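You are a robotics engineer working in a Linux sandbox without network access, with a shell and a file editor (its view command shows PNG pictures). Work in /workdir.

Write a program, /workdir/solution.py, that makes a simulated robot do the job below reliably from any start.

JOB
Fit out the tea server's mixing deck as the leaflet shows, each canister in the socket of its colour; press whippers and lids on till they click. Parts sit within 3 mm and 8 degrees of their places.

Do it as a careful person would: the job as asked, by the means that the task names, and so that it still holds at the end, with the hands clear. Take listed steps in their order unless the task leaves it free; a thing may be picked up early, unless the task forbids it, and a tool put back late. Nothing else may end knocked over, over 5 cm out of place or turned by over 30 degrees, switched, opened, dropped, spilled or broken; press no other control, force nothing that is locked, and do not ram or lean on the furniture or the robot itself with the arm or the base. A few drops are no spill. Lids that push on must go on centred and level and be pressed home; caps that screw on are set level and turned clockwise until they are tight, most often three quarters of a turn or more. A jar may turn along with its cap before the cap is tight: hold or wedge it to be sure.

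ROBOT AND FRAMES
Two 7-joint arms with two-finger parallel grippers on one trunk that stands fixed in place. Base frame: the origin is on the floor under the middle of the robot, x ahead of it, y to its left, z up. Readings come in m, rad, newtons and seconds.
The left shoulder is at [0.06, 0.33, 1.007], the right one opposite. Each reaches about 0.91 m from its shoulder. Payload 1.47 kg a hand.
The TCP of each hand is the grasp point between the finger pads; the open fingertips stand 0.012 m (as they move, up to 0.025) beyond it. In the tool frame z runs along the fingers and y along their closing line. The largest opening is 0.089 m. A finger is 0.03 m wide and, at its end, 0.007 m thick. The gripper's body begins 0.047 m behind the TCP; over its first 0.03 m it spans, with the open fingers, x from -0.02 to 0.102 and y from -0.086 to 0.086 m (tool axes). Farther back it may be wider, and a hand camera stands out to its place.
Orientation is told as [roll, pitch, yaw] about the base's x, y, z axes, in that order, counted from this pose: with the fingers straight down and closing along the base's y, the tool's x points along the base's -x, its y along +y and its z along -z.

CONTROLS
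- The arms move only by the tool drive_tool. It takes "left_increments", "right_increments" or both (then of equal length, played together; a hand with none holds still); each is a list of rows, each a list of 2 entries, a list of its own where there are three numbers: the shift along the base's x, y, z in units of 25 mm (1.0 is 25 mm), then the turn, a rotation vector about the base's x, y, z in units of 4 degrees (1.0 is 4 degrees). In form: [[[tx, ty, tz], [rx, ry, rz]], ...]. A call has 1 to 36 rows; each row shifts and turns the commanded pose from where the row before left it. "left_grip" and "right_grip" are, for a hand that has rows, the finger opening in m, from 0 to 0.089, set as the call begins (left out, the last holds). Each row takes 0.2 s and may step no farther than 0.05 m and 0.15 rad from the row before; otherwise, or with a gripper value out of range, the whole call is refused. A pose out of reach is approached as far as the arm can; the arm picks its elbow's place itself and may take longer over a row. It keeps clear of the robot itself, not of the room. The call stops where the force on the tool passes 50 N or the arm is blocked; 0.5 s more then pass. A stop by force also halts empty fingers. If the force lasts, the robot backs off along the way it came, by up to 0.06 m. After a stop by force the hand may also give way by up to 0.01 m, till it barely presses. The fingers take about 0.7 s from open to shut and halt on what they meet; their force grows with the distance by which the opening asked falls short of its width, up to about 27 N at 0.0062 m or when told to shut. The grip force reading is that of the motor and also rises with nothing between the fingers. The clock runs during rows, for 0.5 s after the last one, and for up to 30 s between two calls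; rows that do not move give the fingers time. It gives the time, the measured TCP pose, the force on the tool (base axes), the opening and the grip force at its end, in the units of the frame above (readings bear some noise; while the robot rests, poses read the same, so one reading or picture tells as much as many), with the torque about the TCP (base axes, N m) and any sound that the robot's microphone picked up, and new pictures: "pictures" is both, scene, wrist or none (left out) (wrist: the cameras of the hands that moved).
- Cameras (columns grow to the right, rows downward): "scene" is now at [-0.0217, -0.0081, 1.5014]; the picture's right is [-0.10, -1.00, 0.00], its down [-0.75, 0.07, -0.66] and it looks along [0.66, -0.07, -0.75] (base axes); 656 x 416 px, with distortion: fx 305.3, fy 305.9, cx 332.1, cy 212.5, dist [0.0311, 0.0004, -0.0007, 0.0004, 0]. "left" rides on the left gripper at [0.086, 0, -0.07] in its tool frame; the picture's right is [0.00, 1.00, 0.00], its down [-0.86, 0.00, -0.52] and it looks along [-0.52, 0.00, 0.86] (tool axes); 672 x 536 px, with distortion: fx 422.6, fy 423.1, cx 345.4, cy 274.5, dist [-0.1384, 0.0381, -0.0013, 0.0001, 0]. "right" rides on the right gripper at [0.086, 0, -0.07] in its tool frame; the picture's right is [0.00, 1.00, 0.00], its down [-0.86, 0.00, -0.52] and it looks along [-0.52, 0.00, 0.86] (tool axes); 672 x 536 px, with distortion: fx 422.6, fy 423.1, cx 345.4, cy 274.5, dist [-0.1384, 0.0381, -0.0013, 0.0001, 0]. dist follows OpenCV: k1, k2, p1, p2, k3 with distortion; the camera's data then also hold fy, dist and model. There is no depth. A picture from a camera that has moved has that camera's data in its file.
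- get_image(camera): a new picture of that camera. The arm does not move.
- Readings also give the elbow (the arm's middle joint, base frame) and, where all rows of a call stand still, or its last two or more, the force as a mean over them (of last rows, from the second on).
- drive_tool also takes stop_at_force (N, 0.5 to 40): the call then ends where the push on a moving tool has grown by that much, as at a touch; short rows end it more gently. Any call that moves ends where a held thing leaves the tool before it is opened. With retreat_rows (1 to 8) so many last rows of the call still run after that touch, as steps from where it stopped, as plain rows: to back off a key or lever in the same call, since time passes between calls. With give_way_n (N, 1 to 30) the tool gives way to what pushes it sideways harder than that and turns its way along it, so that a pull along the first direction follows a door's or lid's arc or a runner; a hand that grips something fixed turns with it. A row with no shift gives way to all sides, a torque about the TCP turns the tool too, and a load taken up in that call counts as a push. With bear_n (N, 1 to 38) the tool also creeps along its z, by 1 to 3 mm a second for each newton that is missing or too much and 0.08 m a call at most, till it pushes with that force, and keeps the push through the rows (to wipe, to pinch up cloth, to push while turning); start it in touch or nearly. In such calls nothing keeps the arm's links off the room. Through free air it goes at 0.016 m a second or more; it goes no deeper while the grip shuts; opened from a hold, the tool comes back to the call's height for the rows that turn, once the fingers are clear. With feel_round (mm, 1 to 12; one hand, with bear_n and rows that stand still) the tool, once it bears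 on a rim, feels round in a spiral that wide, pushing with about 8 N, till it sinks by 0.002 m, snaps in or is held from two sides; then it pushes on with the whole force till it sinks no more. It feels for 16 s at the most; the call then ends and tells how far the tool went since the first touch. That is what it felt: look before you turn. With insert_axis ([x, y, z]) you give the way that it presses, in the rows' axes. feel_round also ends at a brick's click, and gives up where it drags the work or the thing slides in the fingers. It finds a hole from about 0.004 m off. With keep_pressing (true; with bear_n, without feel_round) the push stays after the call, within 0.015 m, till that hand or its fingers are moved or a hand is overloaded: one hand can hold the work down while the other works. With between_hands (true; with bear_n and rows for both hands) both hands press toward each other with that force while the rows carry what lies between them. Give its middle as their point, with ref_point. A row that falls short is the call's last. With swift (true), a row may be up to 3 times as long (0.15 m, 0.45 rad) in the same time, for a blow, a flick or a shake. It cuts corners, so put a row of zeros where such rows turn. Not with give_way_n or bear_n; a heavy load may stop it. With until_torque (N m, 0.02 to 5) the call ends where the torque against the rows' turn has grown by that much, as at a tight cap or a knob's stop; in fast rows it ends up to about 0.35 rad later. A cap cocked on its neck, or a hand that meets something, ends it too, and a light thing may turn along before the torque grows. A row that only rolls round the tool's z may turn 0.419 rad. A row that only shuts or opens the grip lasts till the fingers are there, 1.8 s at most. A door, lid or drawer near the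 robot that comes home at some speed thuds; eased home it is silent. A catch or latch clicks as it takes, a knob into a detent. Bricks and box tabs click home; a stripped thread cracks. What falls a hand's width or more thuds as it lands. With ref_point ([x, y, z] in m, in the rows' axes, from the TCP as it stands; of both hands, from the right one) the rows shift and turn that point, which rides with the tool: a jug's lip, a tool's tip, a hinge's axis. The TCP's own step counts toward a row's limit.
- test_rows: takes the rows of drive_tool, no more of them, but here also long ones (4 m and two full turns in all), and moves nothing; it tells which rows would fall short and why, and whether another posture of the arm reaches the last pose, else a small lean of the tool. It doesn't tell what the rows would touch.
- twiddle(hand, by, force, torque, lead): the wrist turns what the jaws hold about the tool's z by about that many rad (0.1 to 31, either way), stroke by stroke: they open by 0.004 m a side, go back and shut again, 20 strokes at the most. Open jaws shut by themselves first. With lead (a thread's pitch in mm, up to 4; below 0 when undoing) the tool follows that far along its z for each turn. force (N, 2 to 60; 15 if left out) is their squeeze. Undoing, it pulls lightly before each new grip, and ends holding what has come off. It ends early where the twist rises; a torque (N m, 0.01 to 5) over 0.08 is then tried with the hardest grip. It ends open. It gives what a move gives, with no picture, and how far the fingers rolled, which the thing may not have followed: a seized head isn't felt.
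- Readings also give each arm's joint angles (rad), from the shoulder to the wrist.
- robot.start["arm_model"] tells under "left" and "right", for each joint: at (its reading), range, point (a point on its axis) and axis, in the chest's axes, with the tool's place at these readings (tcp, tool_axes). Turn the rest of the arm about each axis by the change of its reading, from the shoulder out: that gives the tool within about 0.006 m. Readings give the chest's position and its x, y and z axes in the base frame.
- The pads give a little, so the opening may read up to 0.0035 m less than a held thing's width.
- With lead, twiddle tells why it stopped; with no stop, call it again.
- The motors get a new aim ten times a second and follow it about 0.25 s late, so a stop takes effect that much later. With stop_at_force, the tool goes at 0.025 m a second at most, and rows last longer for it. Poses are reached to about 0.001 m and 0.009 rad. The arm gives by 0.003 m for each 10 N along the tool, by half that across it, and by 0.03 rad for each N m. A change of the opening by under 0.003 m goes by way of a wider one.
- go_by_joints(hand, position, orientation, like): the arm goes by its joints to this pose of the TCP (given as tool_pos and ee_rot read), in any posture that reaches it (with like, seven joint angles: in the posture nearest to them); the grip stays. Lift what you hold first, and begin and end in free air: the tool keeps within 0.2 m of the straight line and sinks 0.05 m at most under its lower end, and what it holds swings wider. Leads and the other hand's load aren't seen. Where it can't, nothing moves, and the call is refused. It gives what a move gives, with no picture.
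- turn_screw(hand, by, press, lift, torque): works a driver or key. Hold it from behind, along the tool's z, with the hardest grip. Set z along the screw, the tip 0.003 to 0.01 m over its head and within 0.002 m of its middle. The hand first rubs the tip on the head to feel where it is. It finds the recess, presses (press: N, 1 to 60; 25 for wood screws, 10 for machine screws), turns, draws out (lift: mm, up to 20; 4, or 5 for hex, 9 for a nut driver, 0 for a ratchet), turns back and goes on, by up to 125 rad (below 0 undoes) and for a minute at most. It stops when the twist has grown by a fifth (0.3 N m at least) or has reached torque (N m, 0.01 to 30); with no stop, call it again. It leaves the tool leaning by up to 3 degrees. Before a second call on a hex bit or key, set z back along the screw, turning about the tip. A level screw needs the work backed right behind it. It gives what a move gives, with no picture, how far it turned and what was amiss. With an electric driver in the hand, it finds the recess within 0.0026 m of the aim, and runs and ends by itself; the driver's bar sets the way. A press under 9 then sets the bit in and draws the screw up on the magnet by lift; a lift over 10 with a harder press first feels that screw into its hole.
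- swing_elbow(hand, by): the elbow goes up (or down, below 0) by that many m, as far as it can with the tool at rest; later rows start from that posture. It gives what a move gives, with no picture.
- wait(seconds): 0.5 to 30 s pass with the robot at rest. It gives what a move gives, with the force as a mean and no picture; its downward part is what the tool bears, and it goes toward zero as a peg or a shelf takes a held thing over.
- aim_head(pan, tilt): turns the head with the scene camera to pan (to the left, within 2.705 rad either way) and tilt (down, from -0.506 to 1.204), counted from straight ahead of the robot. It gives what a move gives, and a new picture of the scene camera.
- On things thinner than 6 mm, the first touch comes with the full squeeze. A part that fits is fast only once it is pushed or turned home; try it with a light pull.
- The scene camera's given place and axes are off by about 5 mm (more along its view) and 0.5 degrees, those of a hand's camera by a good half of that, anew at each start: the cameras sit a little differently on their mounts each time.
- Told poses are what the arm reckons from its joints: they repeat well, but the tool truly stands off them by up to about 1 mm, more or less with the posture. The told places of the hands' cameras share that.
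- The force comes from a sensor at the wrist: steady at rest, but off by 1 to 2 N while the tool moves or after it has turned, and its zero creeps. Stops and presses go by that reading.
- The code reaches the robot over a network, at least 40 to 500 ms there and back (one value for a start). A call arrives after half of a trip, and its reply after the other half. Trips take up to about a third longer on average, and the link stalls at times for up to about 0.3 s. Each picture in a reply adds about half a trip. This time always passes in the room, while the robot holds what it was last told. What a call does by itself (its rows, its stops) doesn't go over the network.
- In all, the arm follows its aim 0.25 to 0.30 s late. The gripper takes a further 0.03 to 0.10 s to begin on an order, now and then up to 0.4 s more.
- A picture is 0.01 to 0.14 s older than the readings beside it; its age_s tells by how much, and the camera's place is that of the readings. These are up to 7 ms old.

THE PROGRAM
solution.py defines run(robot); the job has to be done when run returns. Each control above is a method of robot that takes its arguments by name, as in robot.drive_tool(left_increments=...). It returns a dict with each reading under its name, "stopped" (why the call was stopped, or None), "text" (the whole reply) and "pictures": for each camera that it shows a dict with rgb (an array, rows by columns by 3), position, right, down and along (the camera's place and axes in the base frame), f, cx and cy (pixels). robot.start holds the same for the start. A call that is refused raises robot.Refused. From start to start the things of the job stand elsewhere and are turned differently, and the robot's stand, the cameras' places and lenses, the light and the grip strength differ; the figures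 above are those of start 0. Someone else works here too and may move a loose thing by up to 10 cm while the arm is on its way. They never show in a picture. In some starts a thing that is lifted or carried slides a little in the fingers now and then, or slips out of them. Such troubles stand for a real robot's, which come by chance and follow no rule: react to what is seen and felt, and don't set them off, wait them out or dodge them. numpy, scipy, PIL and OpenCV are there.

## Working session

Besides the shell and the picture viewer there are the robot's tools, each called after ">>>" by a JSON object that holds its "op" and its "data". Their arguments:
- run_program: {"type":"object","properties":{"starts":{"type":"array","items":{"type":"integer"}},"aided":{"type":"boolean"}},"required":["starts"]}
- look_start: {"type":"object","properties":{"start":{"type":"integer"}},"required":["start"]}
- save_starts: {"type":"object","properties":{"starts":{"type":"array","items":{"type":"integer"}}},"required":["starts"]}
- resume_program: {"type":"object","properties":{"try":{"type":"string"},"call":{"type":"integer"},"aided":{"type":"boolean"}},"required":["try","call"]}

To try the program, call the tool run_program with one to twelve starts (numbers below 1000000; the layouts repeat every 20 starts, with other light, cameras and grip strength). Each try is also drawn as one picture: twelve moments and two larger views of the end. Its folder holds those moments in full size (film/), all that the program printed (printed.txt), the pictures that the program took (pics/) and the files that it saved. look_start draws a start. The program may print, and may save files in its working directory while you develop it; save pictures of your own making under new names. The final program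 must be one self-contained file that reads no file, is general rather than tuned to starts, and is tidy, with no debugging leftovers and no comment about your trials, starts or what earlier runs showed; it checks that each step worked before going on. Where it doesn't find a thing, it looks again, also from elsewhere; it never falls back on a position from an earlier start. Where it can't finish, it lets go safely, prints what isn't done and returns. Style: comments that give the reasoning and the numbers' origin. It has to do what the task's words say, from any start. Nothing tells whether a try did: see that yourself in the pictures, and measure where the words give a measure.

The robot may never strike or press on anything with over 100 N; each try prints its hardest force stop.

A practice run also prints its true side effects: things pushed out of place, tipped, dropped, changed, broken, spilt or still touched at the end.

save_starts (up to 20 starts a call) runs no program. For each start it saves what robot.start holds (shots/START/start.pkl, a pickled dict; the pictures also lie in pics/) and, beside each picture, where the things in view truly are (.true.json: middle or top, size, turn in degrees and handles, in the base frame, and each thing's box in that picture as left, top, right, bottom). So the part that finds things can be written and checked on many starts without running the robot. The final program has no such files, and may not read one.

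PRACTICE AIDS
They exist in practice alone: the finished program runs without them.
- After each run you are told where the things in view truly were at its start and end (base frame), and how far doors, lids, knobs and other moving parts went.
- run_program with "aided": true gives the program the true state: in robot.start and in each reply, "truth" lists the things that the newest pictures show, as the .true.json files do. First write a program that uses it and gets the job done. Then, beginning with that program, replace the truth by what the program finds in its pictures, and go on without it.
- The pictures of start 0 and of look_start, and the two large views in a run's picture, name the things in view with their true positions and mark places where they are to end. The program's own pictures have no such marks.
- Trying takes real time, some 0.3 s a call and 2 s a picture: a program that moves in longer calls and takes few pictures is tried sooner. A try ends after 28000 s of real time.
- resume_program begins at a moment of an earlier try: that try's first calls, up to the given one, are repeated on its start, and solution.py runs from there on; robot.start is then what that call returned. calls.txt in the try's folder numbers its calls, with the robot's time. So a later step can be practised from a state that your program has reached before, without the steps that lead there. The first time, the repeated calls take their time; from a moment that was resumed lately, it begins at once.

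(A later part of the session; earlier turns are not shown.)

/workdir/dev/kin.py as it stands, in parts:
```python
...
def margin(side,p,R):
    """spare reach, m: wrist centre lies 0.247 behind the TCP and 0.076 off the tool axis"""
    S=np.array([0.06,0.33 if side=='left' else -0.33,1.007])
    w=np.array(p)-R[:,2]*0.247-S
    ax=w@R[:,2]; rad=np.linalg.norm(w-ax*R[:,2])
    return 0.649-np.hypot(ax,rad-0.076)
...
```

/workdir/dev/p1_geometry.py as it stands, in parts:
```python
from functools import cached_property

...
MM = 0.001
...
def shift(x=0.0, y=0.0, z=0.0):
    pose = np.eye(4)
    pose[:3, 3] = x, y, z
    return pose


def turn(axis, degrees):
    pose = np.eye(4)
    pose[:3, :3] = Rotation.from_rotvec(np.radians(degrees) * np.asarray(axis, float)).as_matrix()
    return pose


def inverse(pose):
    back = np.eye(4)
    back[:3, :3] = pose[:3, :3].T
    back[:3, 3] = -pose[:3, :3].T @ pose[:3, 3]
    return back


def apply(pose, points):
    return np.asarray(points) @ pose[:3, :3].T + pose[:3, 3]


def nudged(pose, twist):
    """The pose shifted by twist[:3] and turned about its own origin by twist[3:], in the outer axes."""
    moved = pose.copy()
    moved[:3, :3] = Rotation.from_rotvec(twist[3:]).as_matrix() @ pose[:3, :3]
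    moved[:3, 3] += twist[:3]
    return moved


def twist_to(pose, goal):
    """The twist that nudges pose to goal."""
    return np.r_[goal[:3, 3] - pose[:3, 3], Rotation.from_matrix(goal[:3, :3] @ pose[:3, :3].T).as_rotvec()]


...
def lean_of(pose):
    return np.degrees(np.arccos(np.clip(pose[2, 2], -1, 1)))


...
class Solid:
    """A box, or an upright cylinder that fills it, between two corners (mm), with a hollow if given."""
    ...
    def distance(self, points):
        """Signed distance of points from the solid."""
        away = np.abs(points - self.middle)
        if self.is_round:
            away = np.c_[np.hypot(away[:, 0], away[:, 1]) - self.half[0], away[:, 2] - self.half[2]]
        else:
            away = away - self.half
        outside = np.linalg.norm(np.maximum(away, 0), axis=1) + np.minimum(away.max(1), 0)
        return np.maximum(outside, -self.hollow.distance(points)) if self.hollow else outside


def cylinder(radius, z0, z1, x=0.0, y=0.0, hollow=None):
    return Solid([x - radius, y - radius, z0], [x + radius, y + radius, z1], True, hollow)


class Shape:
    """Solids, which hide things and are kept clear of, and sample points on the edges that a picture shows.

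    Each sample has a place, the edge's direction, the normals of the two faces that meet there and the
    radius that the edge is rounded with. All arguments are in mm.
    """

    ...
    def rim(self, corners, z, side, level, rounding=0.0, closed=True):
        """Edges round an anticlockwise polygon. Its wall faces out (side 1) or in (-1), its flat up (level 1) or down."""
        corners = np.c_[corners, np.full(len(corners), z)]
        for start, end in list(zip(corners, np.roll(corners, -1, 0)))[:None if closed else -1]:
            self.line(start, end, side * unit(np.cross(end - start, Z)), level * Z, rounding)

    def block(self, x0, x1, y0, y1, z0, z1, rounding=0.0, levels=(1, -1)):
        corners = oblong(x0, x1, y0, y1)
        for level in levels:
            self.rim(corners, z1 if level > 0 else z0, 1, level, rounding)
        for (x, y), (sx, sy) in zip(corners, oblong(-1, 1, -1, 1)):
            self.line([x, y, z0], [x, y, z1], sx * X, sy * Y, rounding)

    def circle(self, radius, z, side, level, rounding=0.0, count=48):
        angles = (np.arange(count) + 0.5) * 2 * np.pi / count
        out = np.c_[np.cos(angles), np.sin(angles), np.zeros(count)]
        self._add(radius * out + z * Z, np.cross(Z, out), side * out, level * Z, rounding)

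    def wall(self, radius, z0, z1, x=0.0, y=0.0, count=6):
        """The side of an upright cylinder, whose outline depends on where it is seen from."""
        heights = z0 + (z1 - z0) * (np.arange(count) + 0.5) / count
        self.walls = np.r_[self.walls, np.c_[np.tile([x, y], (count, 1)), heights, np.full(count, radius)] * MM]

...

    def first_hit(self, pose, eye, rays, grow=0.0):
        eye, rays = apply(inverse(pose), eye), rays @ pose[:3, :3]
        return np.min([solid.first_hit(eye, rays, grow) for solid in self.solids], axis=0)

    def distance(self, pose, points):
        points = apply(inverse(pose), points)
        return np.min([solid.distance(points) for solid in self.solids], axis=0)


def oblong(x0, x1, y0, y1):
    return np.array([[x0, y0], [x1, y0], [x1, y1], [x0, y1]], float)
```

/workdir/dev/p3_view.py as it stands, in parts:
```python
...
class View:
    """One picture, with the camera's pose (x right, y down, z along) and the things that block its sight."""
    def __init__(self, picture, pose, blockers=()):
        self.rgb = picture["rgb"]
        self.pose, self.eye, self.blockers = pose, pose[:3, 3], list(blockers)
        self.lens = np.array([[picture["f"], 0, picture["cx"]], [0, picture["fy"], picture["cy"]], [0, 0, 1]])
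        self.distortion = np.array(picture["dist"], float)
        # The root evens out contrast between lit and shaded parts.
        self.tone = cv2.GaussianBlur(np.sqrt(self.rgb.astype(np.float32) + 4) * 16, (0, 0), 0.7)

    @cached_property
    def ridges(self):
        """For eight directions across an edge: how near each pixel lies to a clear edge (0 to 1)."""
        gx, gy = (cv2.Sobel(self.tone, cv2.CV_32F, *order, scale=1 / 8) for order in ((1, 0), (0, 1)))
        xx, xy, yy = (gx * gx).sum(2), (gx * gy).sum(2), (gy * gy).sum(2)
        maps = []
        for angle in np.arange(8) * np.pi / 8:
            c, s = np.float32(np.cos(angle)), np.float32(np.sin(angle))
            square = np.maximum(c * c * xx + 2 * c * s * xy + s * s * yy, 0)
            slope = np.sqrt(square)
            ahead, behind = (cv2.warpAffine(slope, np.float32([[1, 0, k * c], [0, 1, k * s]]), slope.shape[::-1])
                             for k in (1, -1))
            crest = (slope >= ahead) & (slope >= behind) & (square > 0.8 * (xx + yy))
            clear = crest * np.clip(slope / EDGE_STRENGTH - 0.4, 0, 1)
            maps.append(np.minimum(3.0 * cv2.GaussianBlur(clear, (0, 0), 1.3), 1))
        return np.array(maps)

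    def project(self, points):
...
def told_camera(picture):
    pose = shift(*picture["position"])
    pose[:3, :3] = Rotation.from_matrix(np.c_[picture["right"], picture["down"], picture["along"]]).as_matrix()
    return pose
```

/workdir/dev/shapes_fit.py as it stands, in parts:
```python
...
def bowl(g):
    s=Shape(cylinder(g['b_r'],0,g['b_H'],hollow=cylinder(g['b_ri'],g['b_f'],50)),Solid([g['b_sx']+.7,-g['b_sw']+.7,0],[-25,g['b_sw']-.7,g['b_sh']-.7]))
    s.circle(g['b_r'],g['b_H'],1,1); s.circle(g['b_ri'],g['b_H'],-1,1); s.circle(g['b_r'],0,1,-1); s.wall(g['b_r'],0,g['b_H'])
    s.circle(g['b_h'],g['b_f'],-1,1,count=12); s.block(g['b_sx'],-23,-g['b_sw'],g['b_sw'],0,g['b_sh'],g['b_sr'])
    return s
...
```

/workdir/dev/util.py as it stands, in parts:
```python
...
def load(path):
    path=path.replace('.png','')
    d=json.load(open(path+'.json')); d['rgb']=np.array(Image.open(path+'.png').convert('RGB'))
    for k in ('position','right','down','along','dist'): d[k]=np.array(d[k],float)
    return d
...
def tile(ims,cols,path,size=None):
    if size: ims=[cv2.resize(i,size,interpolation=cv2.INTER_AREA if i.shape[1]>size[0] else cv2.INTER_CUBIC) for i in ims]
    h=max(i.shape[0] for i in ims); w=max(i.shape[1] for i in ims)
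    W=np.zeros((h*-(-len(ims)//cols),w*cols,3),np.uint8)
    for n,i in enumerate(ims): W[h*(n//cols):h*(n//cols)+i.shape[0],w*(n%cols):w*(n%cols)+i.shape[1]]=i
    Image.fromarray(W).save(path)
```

View /workdir/start0/pics/000_scene.png

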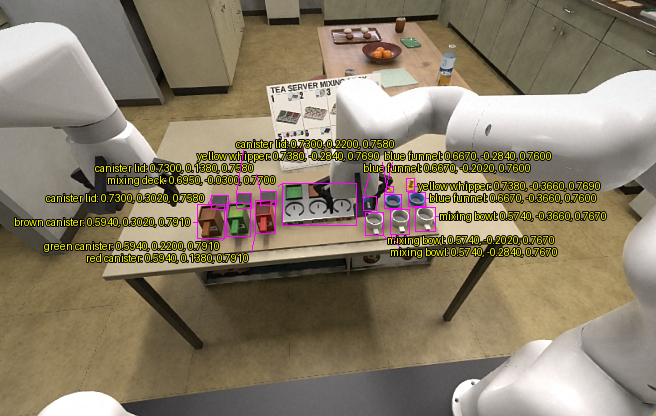

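```bash
cd /workdir; cat dev/t2.py dev/t6.py; ls shots/0 shots/0/pics; python3 -c "
import json,glob
f=glob.glob('shots/0/pics/*scene.true.json')[0]
d=json.load(open(f))
for t in (d if isinstance(d,list) else d.get('things',d)): print(t)
"; ls runs runs/007_start5 runs/007_start5/pics | head -80
```

```text
from t1 import *
import time,json
def joint(items,builder,keys,G,rounds=(4,3,2,2),free=6):
    """items: [view, pose]; every view gets its own pose; geometry shared"""
    for reach in rounds:
        sh=builder(G); H=np.zeros((len(keys),len(keys))); b=np.zeros(len(keys)); res=[]
        pert=[builder({**G,k:G[k]+.01}) for k in keys]
        for it in items:
            V=it[0]; it[1],q,n=refine(V,sh,it[1],it[2],reaches=(reach,reach),others=it[3]); T=it[1]
            eye=apply(inverse(T),V.eye); P,A,O,S=sh.outline(eye); W=apply(T,P)
            ok=V.in_sight(W,it[3])&(sh.first_hit(T,V.eye,W-V.eye,-.3*MM)>1)
            px,nm=V.across(T,P[ok],A[ok],O[ok]); off,st=V.nearest_edge(px,nm,reach)
            w=np.clip(st/EDGE_STRENGTH-.6,0,1)*np.where(S[ok],1,.5)/(1+(off/(.4*reach))**2)**2
            Jp=np.stack([((V.project(apply(nudged(T,s),P[ok]))-px)*nm).sum(1)/1e-5 for s in np.eye(6)*1e-5],1)
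            Jg=[]
            for s2 in pert:
                P2=s2.outline(eye)[0]
                if len(P2)!=len(P) or np.abs(P2-P).max()>1e-4: Jg=None;break
                Jg.append(((V.project(apply(T,P2[ok]))-px)*nm).sum(1)/.01)
            if Jg is None: continue
            Jg=np.array(Jg).T
            App=Jp.T@(Jp*w[:,None])+np.diag(np.array(it[2])**-2.); Apg=Jp.T@(Jg*w[:,None])
            H+=Jg.T@(Jg*w[:,None])-Apg.T@np.linalg.solve(App,Apg); b+=Jg.T@(w*off)-Apg.T@np.linalg.solve(App,Jp.T@(w*off)); res.append(q)
        d=np.linalg.solve(H+np.eye(len(keys))*2,b)
        for k,x in zip(keys,d): G[k]+=x
        print(reach,len(res),round(np.mean(res),3),end=' | ')
    print({k:round(float(G[k]),2) for k in keys})
def views(tags):
    for s in (1,17,5,8,14):
        d=pickle.load(open(f'../runs/00{6 if s in (1,17) else 7}_start{s}/data.pkl','rb'))
        for v in d['views']:
            if v['tag'] in tags:
                V=View(v['pic'],told_camera(v['pic']),[(fingers(v['r'][v['side']+'_finger_gap']),toolpose(v['r'],v['side']))]); V.v=v; V.s=s
                yield V,d['truth']
def true_pose(t):
    T=shift(*t['centre'][:2],.75)@turn(Z,t['yaw']+90)
    return T@shift({'mixing bowl':.009}.get(t['name'],.0255 if t['name'].endswith('canister') else 0))
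if __name__=='__main__':
    items=[]
    for V,truth in views(['deck']):
        T0=true_pose(truth[0]); t=time.time(); r=np.arange(-9,9.1,1.5)
        sc,T=search(V,deck(G),[T0],grid(r,r,r))[0]
        T,q,n=refine(V,deck(G),T,[.01,.01,.01,.02,.02,.02]); items.append([V,T,[.01,.01,.01,.02,.02,.02],()])
    keys='hd sx so_x so_y si_x si_y hs hf rx ro ri hr lane'.split()[1:]
    joint(items,deck,keys,G,(4,3,3,2,2,2))
    for V,T,*_ in items: print(V.s,V.v['side'],(twist_to(true_pose(dict(name='',centre=[.695,-.03] if V.s==17 else [.691,-.016],yaw=-90 if V.s==17 else -91)),T)*1e3).round(1))
    tile([draw(items[12][0],[(deck(G),items[12][1])])[::-1,::-1][150:900]],1,'../pics/a.png')
    json.dump(G,open('G.json','w'))
from t2 import *
G.update(json.load(open('G2.json'))); E=pickle.load(open('E.pkl','rb'))
B={'mixing bowl':bowl,'blue funnel':funnel,'yellow whipper':whipper,'canister lid':lid,'mixing deck':deck}
bof=lambda n:B.get(n,canister)
st={}
for V,truth in views(['survey','bowls','whippers','cans','lids']):
    V=View(V.v['pic'],V.pose@E[V.s,V.v['side']],V.blockers)
    px=np.stack(np.meshgrid(np.arange(4,668,4),np.arange(4,532,4)),-1).reshape(-1,2); rays=V.rays(px)
    ts=[t for t in truth if 'board' not in t['name']]
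    D=np.array([bof(t['name'])(G).first_hit(true_pose(t),V.eye,rays,-.0015) for t in ts]); D2=np.array([bof(t['name'])(G).first_hit(true_pose(t),V.eye,rays,.002) for t in ts]+[s.first_hit(p,V.eye,rays,.01) for s,p in V.blockers])
    col=np.log(cv2.GaussianBlur(V.rgb,(0,0),1.2)[px[:,1],px[:,0]].astype(float)+8)
    W=V.on_level(px,.75); d=[t for t in ts if 'deck' in t['name']][0]['centre']
    board=np.isinf(D2.min(0))&(abs(W[:,1]-d[1])<.35)&(abs(W[:,0]-d[0])<.16); table=np.isinf(D2.min(0))&(abs(W[:,1]-d[1])>.375)&(abs(W[:,1]-d[1])<.48)&(abs(W[:,0]-d[0])<.16)
    ref=np.median(col[board],0); c=col-ref; f=np.c_[c[:,0]-c[:,1],c[:,2]-c[:,1],c.mean(1)]
    st.setdefault('board',[]).append(f[board]); st.setdefault('table',[]).append(f[table])
    for k,t in enumerate(ts): st.setdefault(t['name'],[]).append(f[(D2.argmin(0)==k)&np.isfinite(D[k])])
for k,v in st.items():
    v=np.concatenate(v); print(f'{k:16}',len(v),*[np.percentile(v[:,i],[1,10,50,90,99]).round(2) for i in range(3)])
def fingers(gap):
    g=gap*500; tip=25-(55-np.sqrt(55**2-(g-9)**2)); S=[]
    for s in (1,-1):
        S+=[Solid([-15,s*g,tip-60],[15,s*(g+2.5),tip-3]),Solid([-13,s*g,tip-60],[13,s*(g+7),tip]),Solid([-13,s*g,tip-60],[13,s*(g+12),tip-14]),Solid([-15,s*g,tip-62],[15,s*(g+20),tip-34])]
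    return Shape(*S)
ims=[]
for V,truth in views(['fingers']):
    if V.s!=8 or V.v['r']['right_finger_gap'] >.06 and V.v['r']['right_finger_gap']<.08 or .02<V.v['r']['right_finger_gap']<.05: continue
    v=V.v; V=View(v['pic'],V.pose@E[V.s,v['side']],V.blockers)
    px=np.stack(np.meshgrid(np.arange(672),np.arange(536)),-1).reshape(-1,2); rays=V.rays(px)
    m=np.isfinite(fingers(v['r']['right_finger_gap']).first_hit(toolpose(v['r'],'right'),V.eye,rays)).reshape(536,672).astype(np.uint8)
    im=(255*(V.rgb/255)**.6).astype(np.uint8); cv2.drawContours(im,cv2.findContours(m,cv2.RETR_LIST,cv2.CHAIN_APPROX_NONE)[0],-1,(255,0,0),1); ims.append(im[290:])
tile(ims,3,'../pics/a.png')
# leaflet: foot and top edge from the head pictures
for s in range(0,20,2):
    c=pickle.load(open(f'../shots/{s}/start.pkl','rb'))['pictures']['scene']; V=View(c,told_camera(c))
    d=[t for t in json.load(open(f'../shots/{s}/pics/000_scene.true.json'))['things'] if 'deck' in t['name']][0]['centre']
    ims.append(rect({**c},[d[0]+.2,d[1],.745],np.array([0,-1,0]),np.array([-1,0,0]),250,100,1,grid=50))
tile(ims[3:],5,'../pics/b.png',(400,160))
shots/0:
pics
start.pkl

shots/0/pics:
000_left.json
000_left.png
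000_left.true.json
000_right.json
000_right.png
000_right.true.json
000_scene.json
000_scene.png
000_scene.true.json
{'name': 'mixing deck', 'centre': [0.695, -0.03, 0.77], 'size': [0.24, 0.17, 0.04], 'yaw': -90.0, 'tilt': 0, 'foot_top_z': [0.75, 0.79], 'box': [282, 183, 356, 225]}
{'name': 'mixing bowl', 'centre': [0.574, -0.202, 0.767], 'size': [0.054, 0.072, 0.034], 'yaw': -90.0, 'tilt': 0, 'foot_top_z': [0.75, 0.784], 'box': [365, 212, 383, 235]}
{'name': 'blue funnel', 'centre': [0.667, -0.202, 0.76], 'size': [0.054, 0.054, 0.02], 'yaw': -90.0, 'tilt': 0, 'foot_top_z': [0.75, 0.77], 'box': [363, 196, 376, 210]}
{'name': 'green canister', 'centre': [0.594, 0.22, 0.791], 'size': [0.048, 0.109, 0.082], 'yaw': -90.0, 'tilt': 0, 'foot_top_z': [0.75, 0.832], 'box': [226, 203, 250, 236]}
{'name': 'mixing bowl', 'centre': [0.574, -0.284, 0.767], 'size': [0.054, 0.072, 0.034], 'yaw': -90.0, 'tilt': 0, 'foot_top_z': [0.75, 0.784], 'box': [390, 209, 409, 234]}
{'name': 'blue funnel', 'centre': [0.667, -0.284, 0.76], 'size': [0.054, 0.054, 0.02], 'yaw': -90.0, 'tilt': 0, 'foot_top_z': [0.75, 0.77], 'box': [384, 194, 401, 208]}
{'name': 'brown canister', 'centre': [0.594, 0.302, 0.791], 'size': [0.048, 0.109, 0.082], 'yaw': -90.0, 'tilt': 0, 'foot_top_z': [0.75, 0.832], 'box': [197, 204, 224, 238]}
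{'name': 'mixing bowl', 'centre': [0.574, -0.366, 0.767], 'size': [0.054, 0.072, 0.034], 'yaw': -90.0, 'tilt': 0, 'foot_top_z': [0.75, 0.784], 'box': [415, 207, 435, 231]}
{'name': 'blue funnel', 'centre': [0.667, -0.366, 0.76], 'size': [0.054, 0.054, 0.02], 'yaw': -90.0, 'tilt': 0, 'foot_top_z': [0.75, 0.77], 'box': [408, 192, 425, 206]}
{'name': 'red canister', 'centre': [0.594, 0.138, 0.791], 'size': [0.048, 0.109, 0.082], 'yaw': -90.0, 'tilt': 0, 'foot_top_z': [0.75, 0.832], 'box': [255, 200, 275, 233]}
{'name': 'yellow whipper', 'centre': [0.738, -0.202, 0.769], 'size': [0.032, 0.032, 0.039], 'yaw': -90.0, 'tilt': 0, 'foot_top_z': [0.75, 0.789]}
{'name': 'canister lid', 'centre': [0.73, 0.138, 0.758], 'size': [0.048, 0.058, 0.016], 'yaw': -90.0, 'tilt': 0, 'foot_top_z': [0.75, 0.766], 'box': [260, 191, 276, 205]}
{'name': 'yellow whipper', 'centre': [0.738, -0.284, 0.769], 'size': [0.032, 0.032, 0.039], 'yaw': -90.0, 'tilt': 0, 'foot_top_z': [0.75, 0.789], 'box': [386, 186, 393, 192]}
{'name': 'canister lid', 'centre': [0.73, 0.22, 0.758], 'size': [0.048, 0.058, 0.016], 'yaw': -90.0, 'tilt': 0, 'foot_top_z': [0.75, 0.766], 'box': [236, 193, 251, 208]}
{'name': 'yellow whipper', 'centre': [0.738, -0.366, 0.769], 'size': [0.032, 0.032, 0.039], 'yaw': -90.0, 'tilt': 0, 'foot_top_z': [0.75, 0.789], 'box': [406, 178, 414, 191]}
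{'name': 'canister lid', 'centre': [0.73, 0.302, 0.758], 'size': [0.048, 0.058, 0.016], 'yaw': -90.0, 'tilt': 0, 'foot_top_z': [0.75, 0.766], 'box': [211, 195, 228, 209]}
runs:
002_start1
003_start0
004_start0
005_start0
006_start1
006_start17
007_start14
007_start5
007_start8

runs/007_start5:
calls.txt
data.pkl
film
film.png
pics
printed.txt
solution.py

runs/007_start5/pics:
000_left.json
000_left.png
000_right.json
000_right.png
000_scene.json
000_scene.png
004_right.json
004_right.png
005_right.json
005_right.png
006_right.json
006_right.png
008_right.json
008_right.png
009_right.json
009_right.png
010_right.json
010_right.png
012_right.json
012_right.png
013_right.json
013_right.png
015_right.json
015_right.png
016_right.json
016_right.png
017_right.json
017_right.png
019_right.json
019_right.png
020_right.json
020_right.png
023_right.json
023_right.png
025_right.json
025_right.png
026_right.json
026_right.png
027_right.json
027_right.png
029_right.json
029_right.png
030_right.json
030_right.png
033_left.json
033_left.png
034_left.json
034_left.png
035_left.json
035_left.png
037_left.json
037_left.png
038_left.json
038_left.png
040_left.json
040_left.png
041_left.json
041_left.png
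043_left.json
```

```bash
cd /workdir/dev; cat > t7.py <<'E'
from util import *
import pickle
d=pickle.load(open('../runs/007_start5/data.pkl','rb'))
V=d['views']
print([(i,v['tag']) for i,v in enumerate(V)])
tile([V[i]['pic']['rgb'] for i in (0,4,7,19,21,24)],3,'../pics/a.png')
E
python3 t7.py; cat ../runs/007_start5/calls.txt | head -12
```

```text
[(0, 'survey'), (1, 'bowls'), (2, 'bowls'), (3, 'funnels'), (4, 'whippers'), (5, 'whippers'), (6, 'deck'), (7, 'deck'), (8, 'deck'), (9, 'deck'), (10, 'deck'), (11, 'deck'), (12, 'deck'), (13, 'fingers'), (14, 'fingers'), (15, 'fingers'), (16, 'fingers'), (17, 'fingers'), (18, 'fingers'), (19, 'survey'), (20, 'cans'), (21, 'cans'), (22, 'cans'), (23, 'cans'), (24, 'lids'), (25, 'lids'), (26, 'deck'), (27, 'deck'), (28, 'deck'), (29, 'deck'), (30, 'far')]
1 4.2 s go_by_joints
2 8.1 s go_by_joints
3 10.3 s drive_tool
4 12.7 s drive_tool
5 15.2 s drive_tool
6 17.8 s drive_tool
7 19.8 s drive_tool
8 22.3 s drive_tool
9 25.4 s drive_tool
10 27.5 s drive_tool
11 29.5 s drive_tool
12 32.4 s drive_tool
```

View /workdir/pics/a.png

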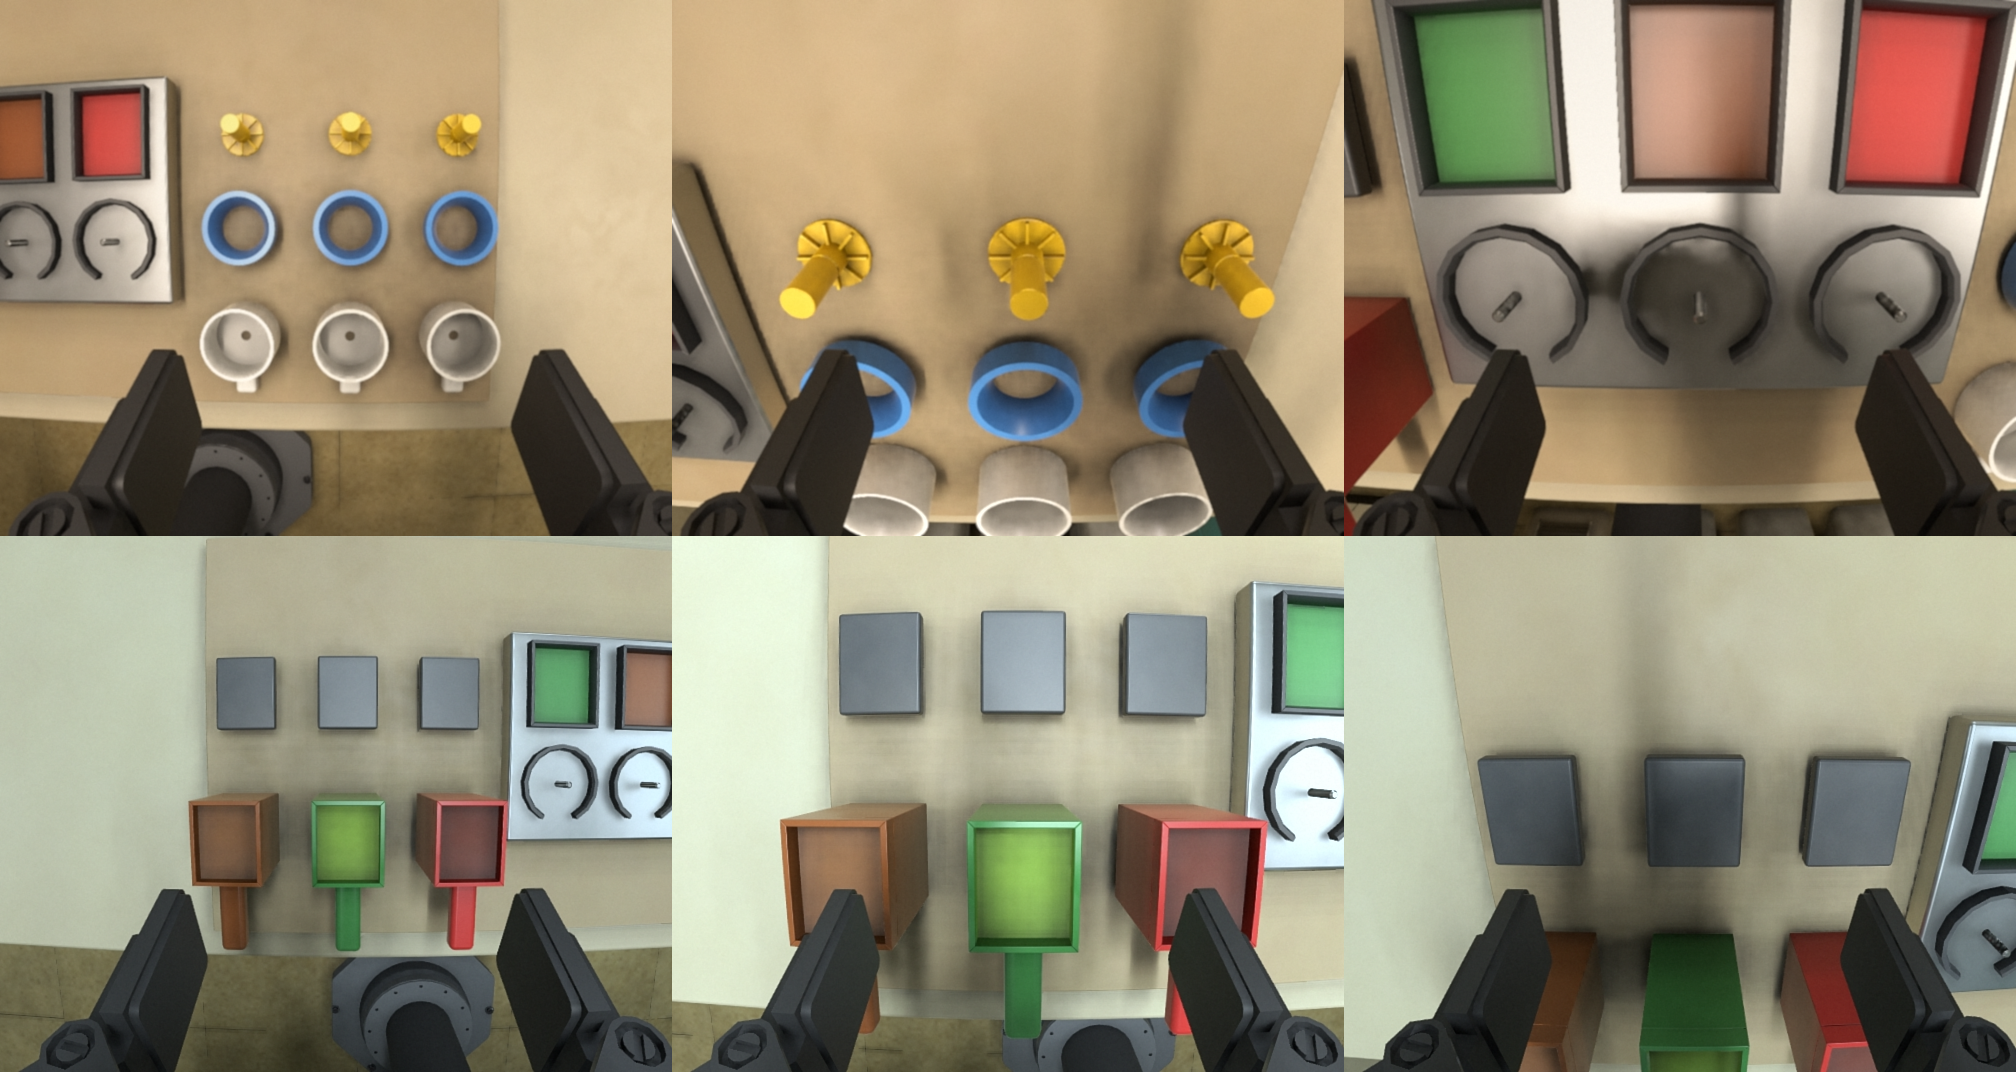

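```bash
cd /workdir/dev; df -h /workdir | tail -1; python3 - <<'E'
import re
s=open('p1_geometry.py').read()
s=s.replace('''        return np.maximum(outside, -self.hollow.distance(points)) if self.hollow else outside
''','''        return np.maximum(outside, -self.hollow.distance(points)) if self.hollow else outside

    def skeleton(self):
        """Points along the solid's outer edges."""
        if self.is_round:
            angles = np.arange(24) * np.pi / 12
            points = [np.c_[np.cos(angles), np.sin(angles), np.full(24, level)] for level in (-1, 1)]
        else:
            counts = np.clip(self.half // (3 * MM) + 2, 2, 14).astype(int)
            points = [np.roll([step, a, b], axis) for axis in range(3) for step in np.linspace(-1, 1, counts[axis])
                      for a in (-1, 1) for b in (-1, 1)]
        return self.middle + self.half * np.vstack(points)
''')
s=s.replace('''    def first_hit(self, pose, eye, rays, grow=0.0):
        eye, rays''','''    @cached_property
    def skeleton(self):
        return np.vstack([solid.skeleton() for solid in self.solids])

    @cached_property
    def bounds(self):
        return Solid(self.skeleton.min(0) / MM, self.skeleton.max(0) / MM)

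    def first_hit(self, pose, eye, rays, grow=0.0):
        eye, rays''')
s=s.replace('''    def distance(self, pose, points):
        points = apply(inverse(pose), points)
        return np.min([solid.distance(points) for solid in self.solids], axis=0)
''','''    def is_near(self, pose, points, margin):
        """Whether any of the points comes nearer than margin."""
        points = apply(inverse(pose), points)
        points = points[(np.abs(points - self.bounds.middle) < self.bounds.half + margin).all(1)]
        return len(points) > 0 and any(solid.distance(points).min() < margin for solid in self.solids)


def are_apart(movers, obstacles, margin):
    """Whether all movers keep margin from all obstacles; both are lists of (shape, pose)."""
    return not any(shape.is_near(pose, apply(at, other.skeleton), margin)
                   or other.is_near(at, apply(pose, shape.skeleton), margin)
                   for shape, pose in movers for other, at in obstacles)
''')
s=s.replace("from functools import cached_property","from dataclasses import dataclass\nfrom functools import cached_property, lru_cache")
open('p1_geometry.py','w').write(s)
s=open('p3_view.py').read()
s=s.replace('''        self.rgb = picture["rgb"]
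''','''        self.picture, self.rgb = picture, picture["rgb"]
''')
s=s.replace('''    @cached_property
    def ridges(self):''','''    @cached_property
    def coarse(self):
        """The same at half the size, for searching in wider steps."""
        told = self.picture
        small = dict(rgb=cv2.resize(self.rgb, None, fx=0.5, fy=0.5, interpolation=cv2.INTER_AREA), dist=told["dist"],
                     f=told["f"] / 2, fy=told["fy"] / 2, cx=told["cx"] / 2 - 0.25, cy=told["cy"] / 2 - 0.25)
        return View(small, self.pose, self.blockers)

    @cached_property
    def ridges(self):''')
open('p3_view.py','w').write(s)
E
cat > p2_things.py <<'E'


# ---------------------------------------------------------------- the things of the job
# Sizes are in mm, measured by fitting the shapes to close pictures. Each origin is the middle of the
# underside. x points from the bowls to the canisters, so spouts and chutes point along -x.

LANES = (78.0, 0.0, -78.0)      # y of the three stations on the deck
RING_X, SOCKET_X, DECK_TOP = -37.0, 42.0, 20.0


def deck_shape():
    shape = Shape(Solid([-85, -120, 0], [85, 120, DECK_TOP - 1]), spacing=3.5)
    angles = np.radians(np.arange(-7, 8) * 22.5)        # a ring is 14 sides of a 16-gon, open for the spout
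    ring = np.c_[np.cos(angles), np.sin(angles)]
    for y in LANES:
        outer = (SOCKET_X - 33.6, SOCKET_X + 33.6, y - 28.6, y + 28.6)
        inner = (SOCKET_X - 29.7, SOCKET_X + 29.7, y - 24.7, y + 24.7)
        shape.solids += [Solid([outer[0], outer[2], DECK_TOP], [outer[1], outer[3], 29.1],
                               hollow=Solid([inner[0] - 0.6, inner[2] - 0.6, 0], [inner[1] + 0.6, inner[3] + 0.6, 50])),
                         cylinder(31.5, DECK_TOP, 27.4, RING_X, y, hollow=cylinder(28.3, 0, 50, RING_X, y)),
                         cylinder(2, DECK_TOP, 40, RING_X, y)]
        shape.block(*outer, DECK_TOP, 29.1)
        shape.rim(oblong(*inner), 29.1, -1, 1, rounding=3.1)
        shape.rim(oblong(*inner), DECK_TOP, -1, -1)
        for radius, side, rounding in ((32.1, 1, 0.0), (27.75, -1, 2.6)):
            shape.rim(ring * radius + [RING_X, y], 27.4, side, 1, rounding, closed=False)
            shape.rim(ring * radius + [RING_X, y], DECK_TOP, side, -1, closed=False)
    return shape


def bowl_shape():
    shape = Shape(cylinder(26.9, 0, 34.2, hollow=cylinder(24.4, 4.2, 50)), Solid([-44, -7.3, 0], [-25, 7.3, 11.8]))
    shape.circle(26.9, 34.2, 1, 1)
    shape.circle(24.4, 34.2, -1, 1)
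    shape.circle(26.9, 0, 1, -1)
    shape.wall(26.9, 0, 34.2)
    shape.circle(3.75, 4.2, -1, 1, count=12)
    shape.block(-44.7, -23, -8, 8, 0, 12.5, rounding=3.4)
    return shape


def whipper_shape():
    shape = Shape(cylinder(15.9, 0, 1.9), cylinder(6.4, 0, 38.3))
    shape.circle(15.9, 0, 1, -1)
    shape.circle(15.9, 1.9, 1, 1)
    shape.circle(6.4, 38.3, 1, 1, count=24)
    shape.wall(6.4, 6, 38.3, count=12)
    return shape


def funnel_shape():
    shape = Shape(cylinder(26.95, 5.7, 19.8, hollow=cylinder(22.8, -5, 50)),
                  cylinder(23, 0, 5.7, hollow=cylinder(18.9, -5, 50)))
    shape.circle(26.95, 19.8, 1, 1)
    shape.circle(22.8, 19.8, -1, 1)
    shape.circle(26.95, 5.7, 1, -1)
    shape.wall(26.95, 5.7, 19.8, count=4)
    shape.circle(16.85, 0, -1, -1)
    shape.circle(23, 0, 1, -1)
    return shape


def canister_shape():
    shape = Shape(Solid([-29, -24, 0], [29, 24, 80.5], hollow=Solid([-26.1, -21.1, 71.4], [26.1, 21.1, 100])),
                  Solid([-79.4, -8.2, 57.6], [-29, 8.2, 70.8]), spacing=3)
    shape.block(-29, 29, -24, 24, 0, 80.5)
    shape.rim(oblong(-26.1, 26.1, -21.1, 21.1), 80.4, -1, 1)
    shape.rim(oblong(-26.1, 26.1, -21.1, 21.1), 71.4, -1, -1)
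    shape.block(-80.2, -25, -9, 9, 56.8, 71.6, rounding=4.7)
    return shape


def lid_shape():
    shape = Shape(Solid([-28.5, -23.6, 6.3], [28.5, 23.6, 15.9]), Solid([-25, -20, 0], [25, 20, 6.3]))
    shape.block(-28.8, 28.8, -23.9, 23.9, 6, 16.2, rounding=2)
    shape.block(-25, 25, -20, 20, 0, 6, levels=(-1,))
    return shape


@dataclass(eq=False)
class Kind:
    name: str
    shape: Shape
    height: float
    width: float        # between the pads
    period: int         # degrees about its z after which it is the same again; 0 for a round thing
    floors: tuple       # heights to which the fingers may reach down on it, best first
    seat: tuple         # x and z of its place on the deck
    lead: float         # how far above its place it can first touch something
    clicks: bool = False
    carrier: "Kind" = None      # what it sits on, if not on the deck


DECK = deck_shape()
# The floors keep the fingers above what the part goes into, or (whipper) inside the bowl.
BOWL = Kind("bowl", bowl_shape(), 34, 54, 360, (11, 16, 21), (RING_X, 20), 20)
WHIPPER = Kind("whipper", whipper_shape(), 39, 13, 0, (19, 23, 27), (RING_X, 25), 30, clicks=True)
FUNNEL = Kind("funnel", funnel_shape(), 20, 54, 0, (7, 9), (RING_X, 48), 16, carrier=BOWL)
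CANISTER = Kind("canister", canister_shape(), 82, 48, 360, (46, 54, 62), (SOCKET_X, 20), 9)
LID = Kind("lid", lid_shape(), 16, 48, 180, (7, 8.5), (SOCKET_X, 96), 6, clicks=True, carrier=CANISTER)
LEAFLET_ORDER = (BOWL, WHIPPER, FUNNEL, CANISTER, LID)


@dataclass(eq=False)
class Part:
    kind: Kind
    pose: np.ndarray
    colour: str = None      # canisters only
    lane: int = None        # set once it is fitted
E
cat > p5_hand.py <<'E'


# ---------------------------------------------------------------- the hands

class Trouble(Exception):
    """A step did not go as planned."""


UPRIGHT = np.diag([1.0, -1.0, -1.0, 1.0])       # fingers down, camera on the far side: the last joint is mid-range
MAX_GAP = 0.089


def fingertip(gap):
    """How far the fingertips stand beyond the TCP; they swing on 55 mm links."""
    return np.sqrt(55 ** 2 - (gap / MM / 2 - 9) ** 2) * MM - 30 * MM


@lru_cache(maxsize=None)
def gripper_shape(gap_mm, with_body=True):
    half, tip = gap_mm / 2, fingertip(gap_mm * MM) / MM
    steps = ((15, 2.5, 3), (13, 7, 0), (13, 12, 14), (15, 20, 38), (15, 32, 50))    # half width, thickness, from tip
    solids = [Solid([-wide, side * half, tip - 62], [wide, side * (half + thick), tip - back])
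              for side in (1, -1) for wide, thick, back in steps]
    if with_body:
        solids += [Solid([-20, -86, -77], [102, 86, -47]), Solid([-45, -86, -200], [110, 86, -77])]
    return Shape(*solids)


def heading_of(tools):
    """Degrees by which tool poses are turned about the vertical from UPRIGHT."""
    return np.degrees(np.arctan2(tools[..., 0, 1], -tools[..., 1, 1]))


def between(start, goal, share):
    """A pose on the straight way from start to goal that doesn't swing the wrist round the back."""
    first, last = heading_of(start), heading_of(goal)
    start_level, goal_level = turn(Z, -first) @ start, turn(Z, -last) @ goal
    pose = turn(Z, first + share * (last - first)) @ nudged(start_level, share * twist_to(start_level, goal_level))
    pose[:3, 3] = start[:3, 3] + share * (goal[:3, 3] - start[:3, 3])
    return pose


class Hand:
    STILL = [[0, 0, 0], [0, 0, 0]]

    def __init__(self, robot, side):
        self.robot, self.side = robot, side
        self.shoulder = np.array([0.06, 0.33 if side == "left" else -0.33, 1.007])
        self.home = shift(0.47, self.shoulder[1], 1.03) @ UPRIGHT
        self.mount = np.eye(4)      # how the camera truly sits, from where it is told to be
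        self.read(robot.start)

    def read(self, reply):
        self.reply = reply
        self.pose = shift(*reply[self.side + "_tool_pos"])
        self.pose[:3, :3] = Rotation.from_euler("xyz", reply[self.side + "_ee_rot"]).as_matrix() * [-1, 1, -1]
        self.force = np.array(reply[self.side + "_wrist_force"])
        self.gap = reply[self.side + "_finger_gap"]

    def spare_reach(self, tools):
        """By the arm's model the wrist lies 247 mm behind the TCP, 76 mm off its axis, at most 649 mm out."""
        wrist = tools[..., :3, 3] - 0.247 * tools[..., :3, 2] - self.shoulder
        along = (wrist * tools[..., :3, 2]).sum(-1)
        aside = np.sqrt(np.maximum((wrist ** 2).sum(-1) - along ** 2, 0))
        return 0.649 - np.hypot(along, aside - 0.076)

    def unfold(self):
        """Go home in an elbow-up posture with all joints well inside their ranges."""
        self.read(self.robot.go_by_joints(hand=self.side, position=self.home[:3, 3].tolist(),
                                          orientation=[0, 0, np.pi], like=[0.3, -0.2, -0.2, 2.1, 0, 1.2, 0.2]))

    def drive(self, rows, gap=None, **options):
        """Play rows; tells whether they all ran."""
        if gap is not None:
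            options[self.side + "_grip"] = float(np.clip(gap, 0, MAX_GAP))
        for first in range(0, len(rows), 36):
            self.read(self.robot.drive_tool(**{self.side + "_increments": rows[first:first + 36]}, **options))
            if self.reply["stopped"]:
                return False
        return True

    def move(self, *goals, step=0.035, **options):
        """Go straight from goal to goal, counting from the measured pose; tells whether nothing stopped it."""
        rows, at = [], self.pose
        for goal in goals:
            swing = (abs(heading_of(goal) - heading_of(at))
                     + lean_of(inverse(turn(Z, -heading_of(at)) @ at) @ turn(Z, -heading_of(goal)) @ goal))
            count = int(max(np.linalg.norm(goal[:3, 3] - at[:3, 3]) / step, swing / 7)) + 1
            poses = [between(at, goal, share) for share in np.linspace(0, 1, count + 1)]
            twists = [twist_to(a, b) for a, b in zip(poses, poses[1:])]
            rows += [[(twist[:3] / 0.025).tolist(), (np.degrees(twist[3:]) / 4).tolist()] for twist in twists]
            rows.append(self.STILL)     # the arm lags its aim and would cut the corner
            at = goal
        return self.drive(rows[:-1], **options)

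    def miss(self, goal):
        """How far the tool is from goal; a turn counts as the way of a point 40 mm out."""
        twist = twist_to(self.pose, goal)
        return np.linalg.norm(twist[:3]) + 0.04 * np.linalg.norm(twist[3:])

    def settle(self, goal, within):
        """Take out what the servos leave over after a move."""
        for _ in range(3):
            if self.miss(goal) > within and not self.move(goal, step=0.01):
                break
        if self.reply["stopped"] or self.miss(goal) > within + 1.5 * MM:
            raise Trouble(f"the {self.side} hand did not get there ({self.reply['stopped'] or 'out of reach'})")

    def set_gap(self, gap):
        self.drive([self.STILL], gap)

    def look(self):
        picture = self.robot.get_image(camera=self.side)["pictures"][self.side]
        fingers = gripper_shape(round(self.gap / MM), with_body=False)
        # A finger's rounded end shows about 1 mm beyond its measured tip.
        return View(picture, told_camera(picture) @ self.mount, [(fingers, self.pose @ shift(z=1 * MM))])
E
python3 - <<'E'
import pickle
s=pickle.load(open('/workdir/shots/0/start.pkl','rb')); print(s.keys()); print(s['arm_model']['left']['range'])
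E
```

```text
/dev/vda        252G  1.8G   80G   3% /
dict_keys(['stopped', 'text', 'time_s', 'left_tool_pos', 'left_ee_rot', 'left_wrist_force', 'left_ft_torque', 'left_finger_gap', 'left_grip_force', 'left_joint angles', 'left_elbow', 'right_tool_pos', 'right_ee_rot', 'right_wrist_force', 'right_ft_torque', 'right_finger_gap', 'right_grip_force', 'right_joint angles', 'right_elbow', 'chest position', 'chest axes', 'head pan, tilt', 'pictures', 'arm_model'])
[[-3.05433, 3.05433], [-2.02458, 2.05949], [-3.05433, 3.05433], [-0.05236, 3.15905], [-3.05433, 3.05433], [-1.65806, 3.10669], [-3.05433, 3.05433]]
```

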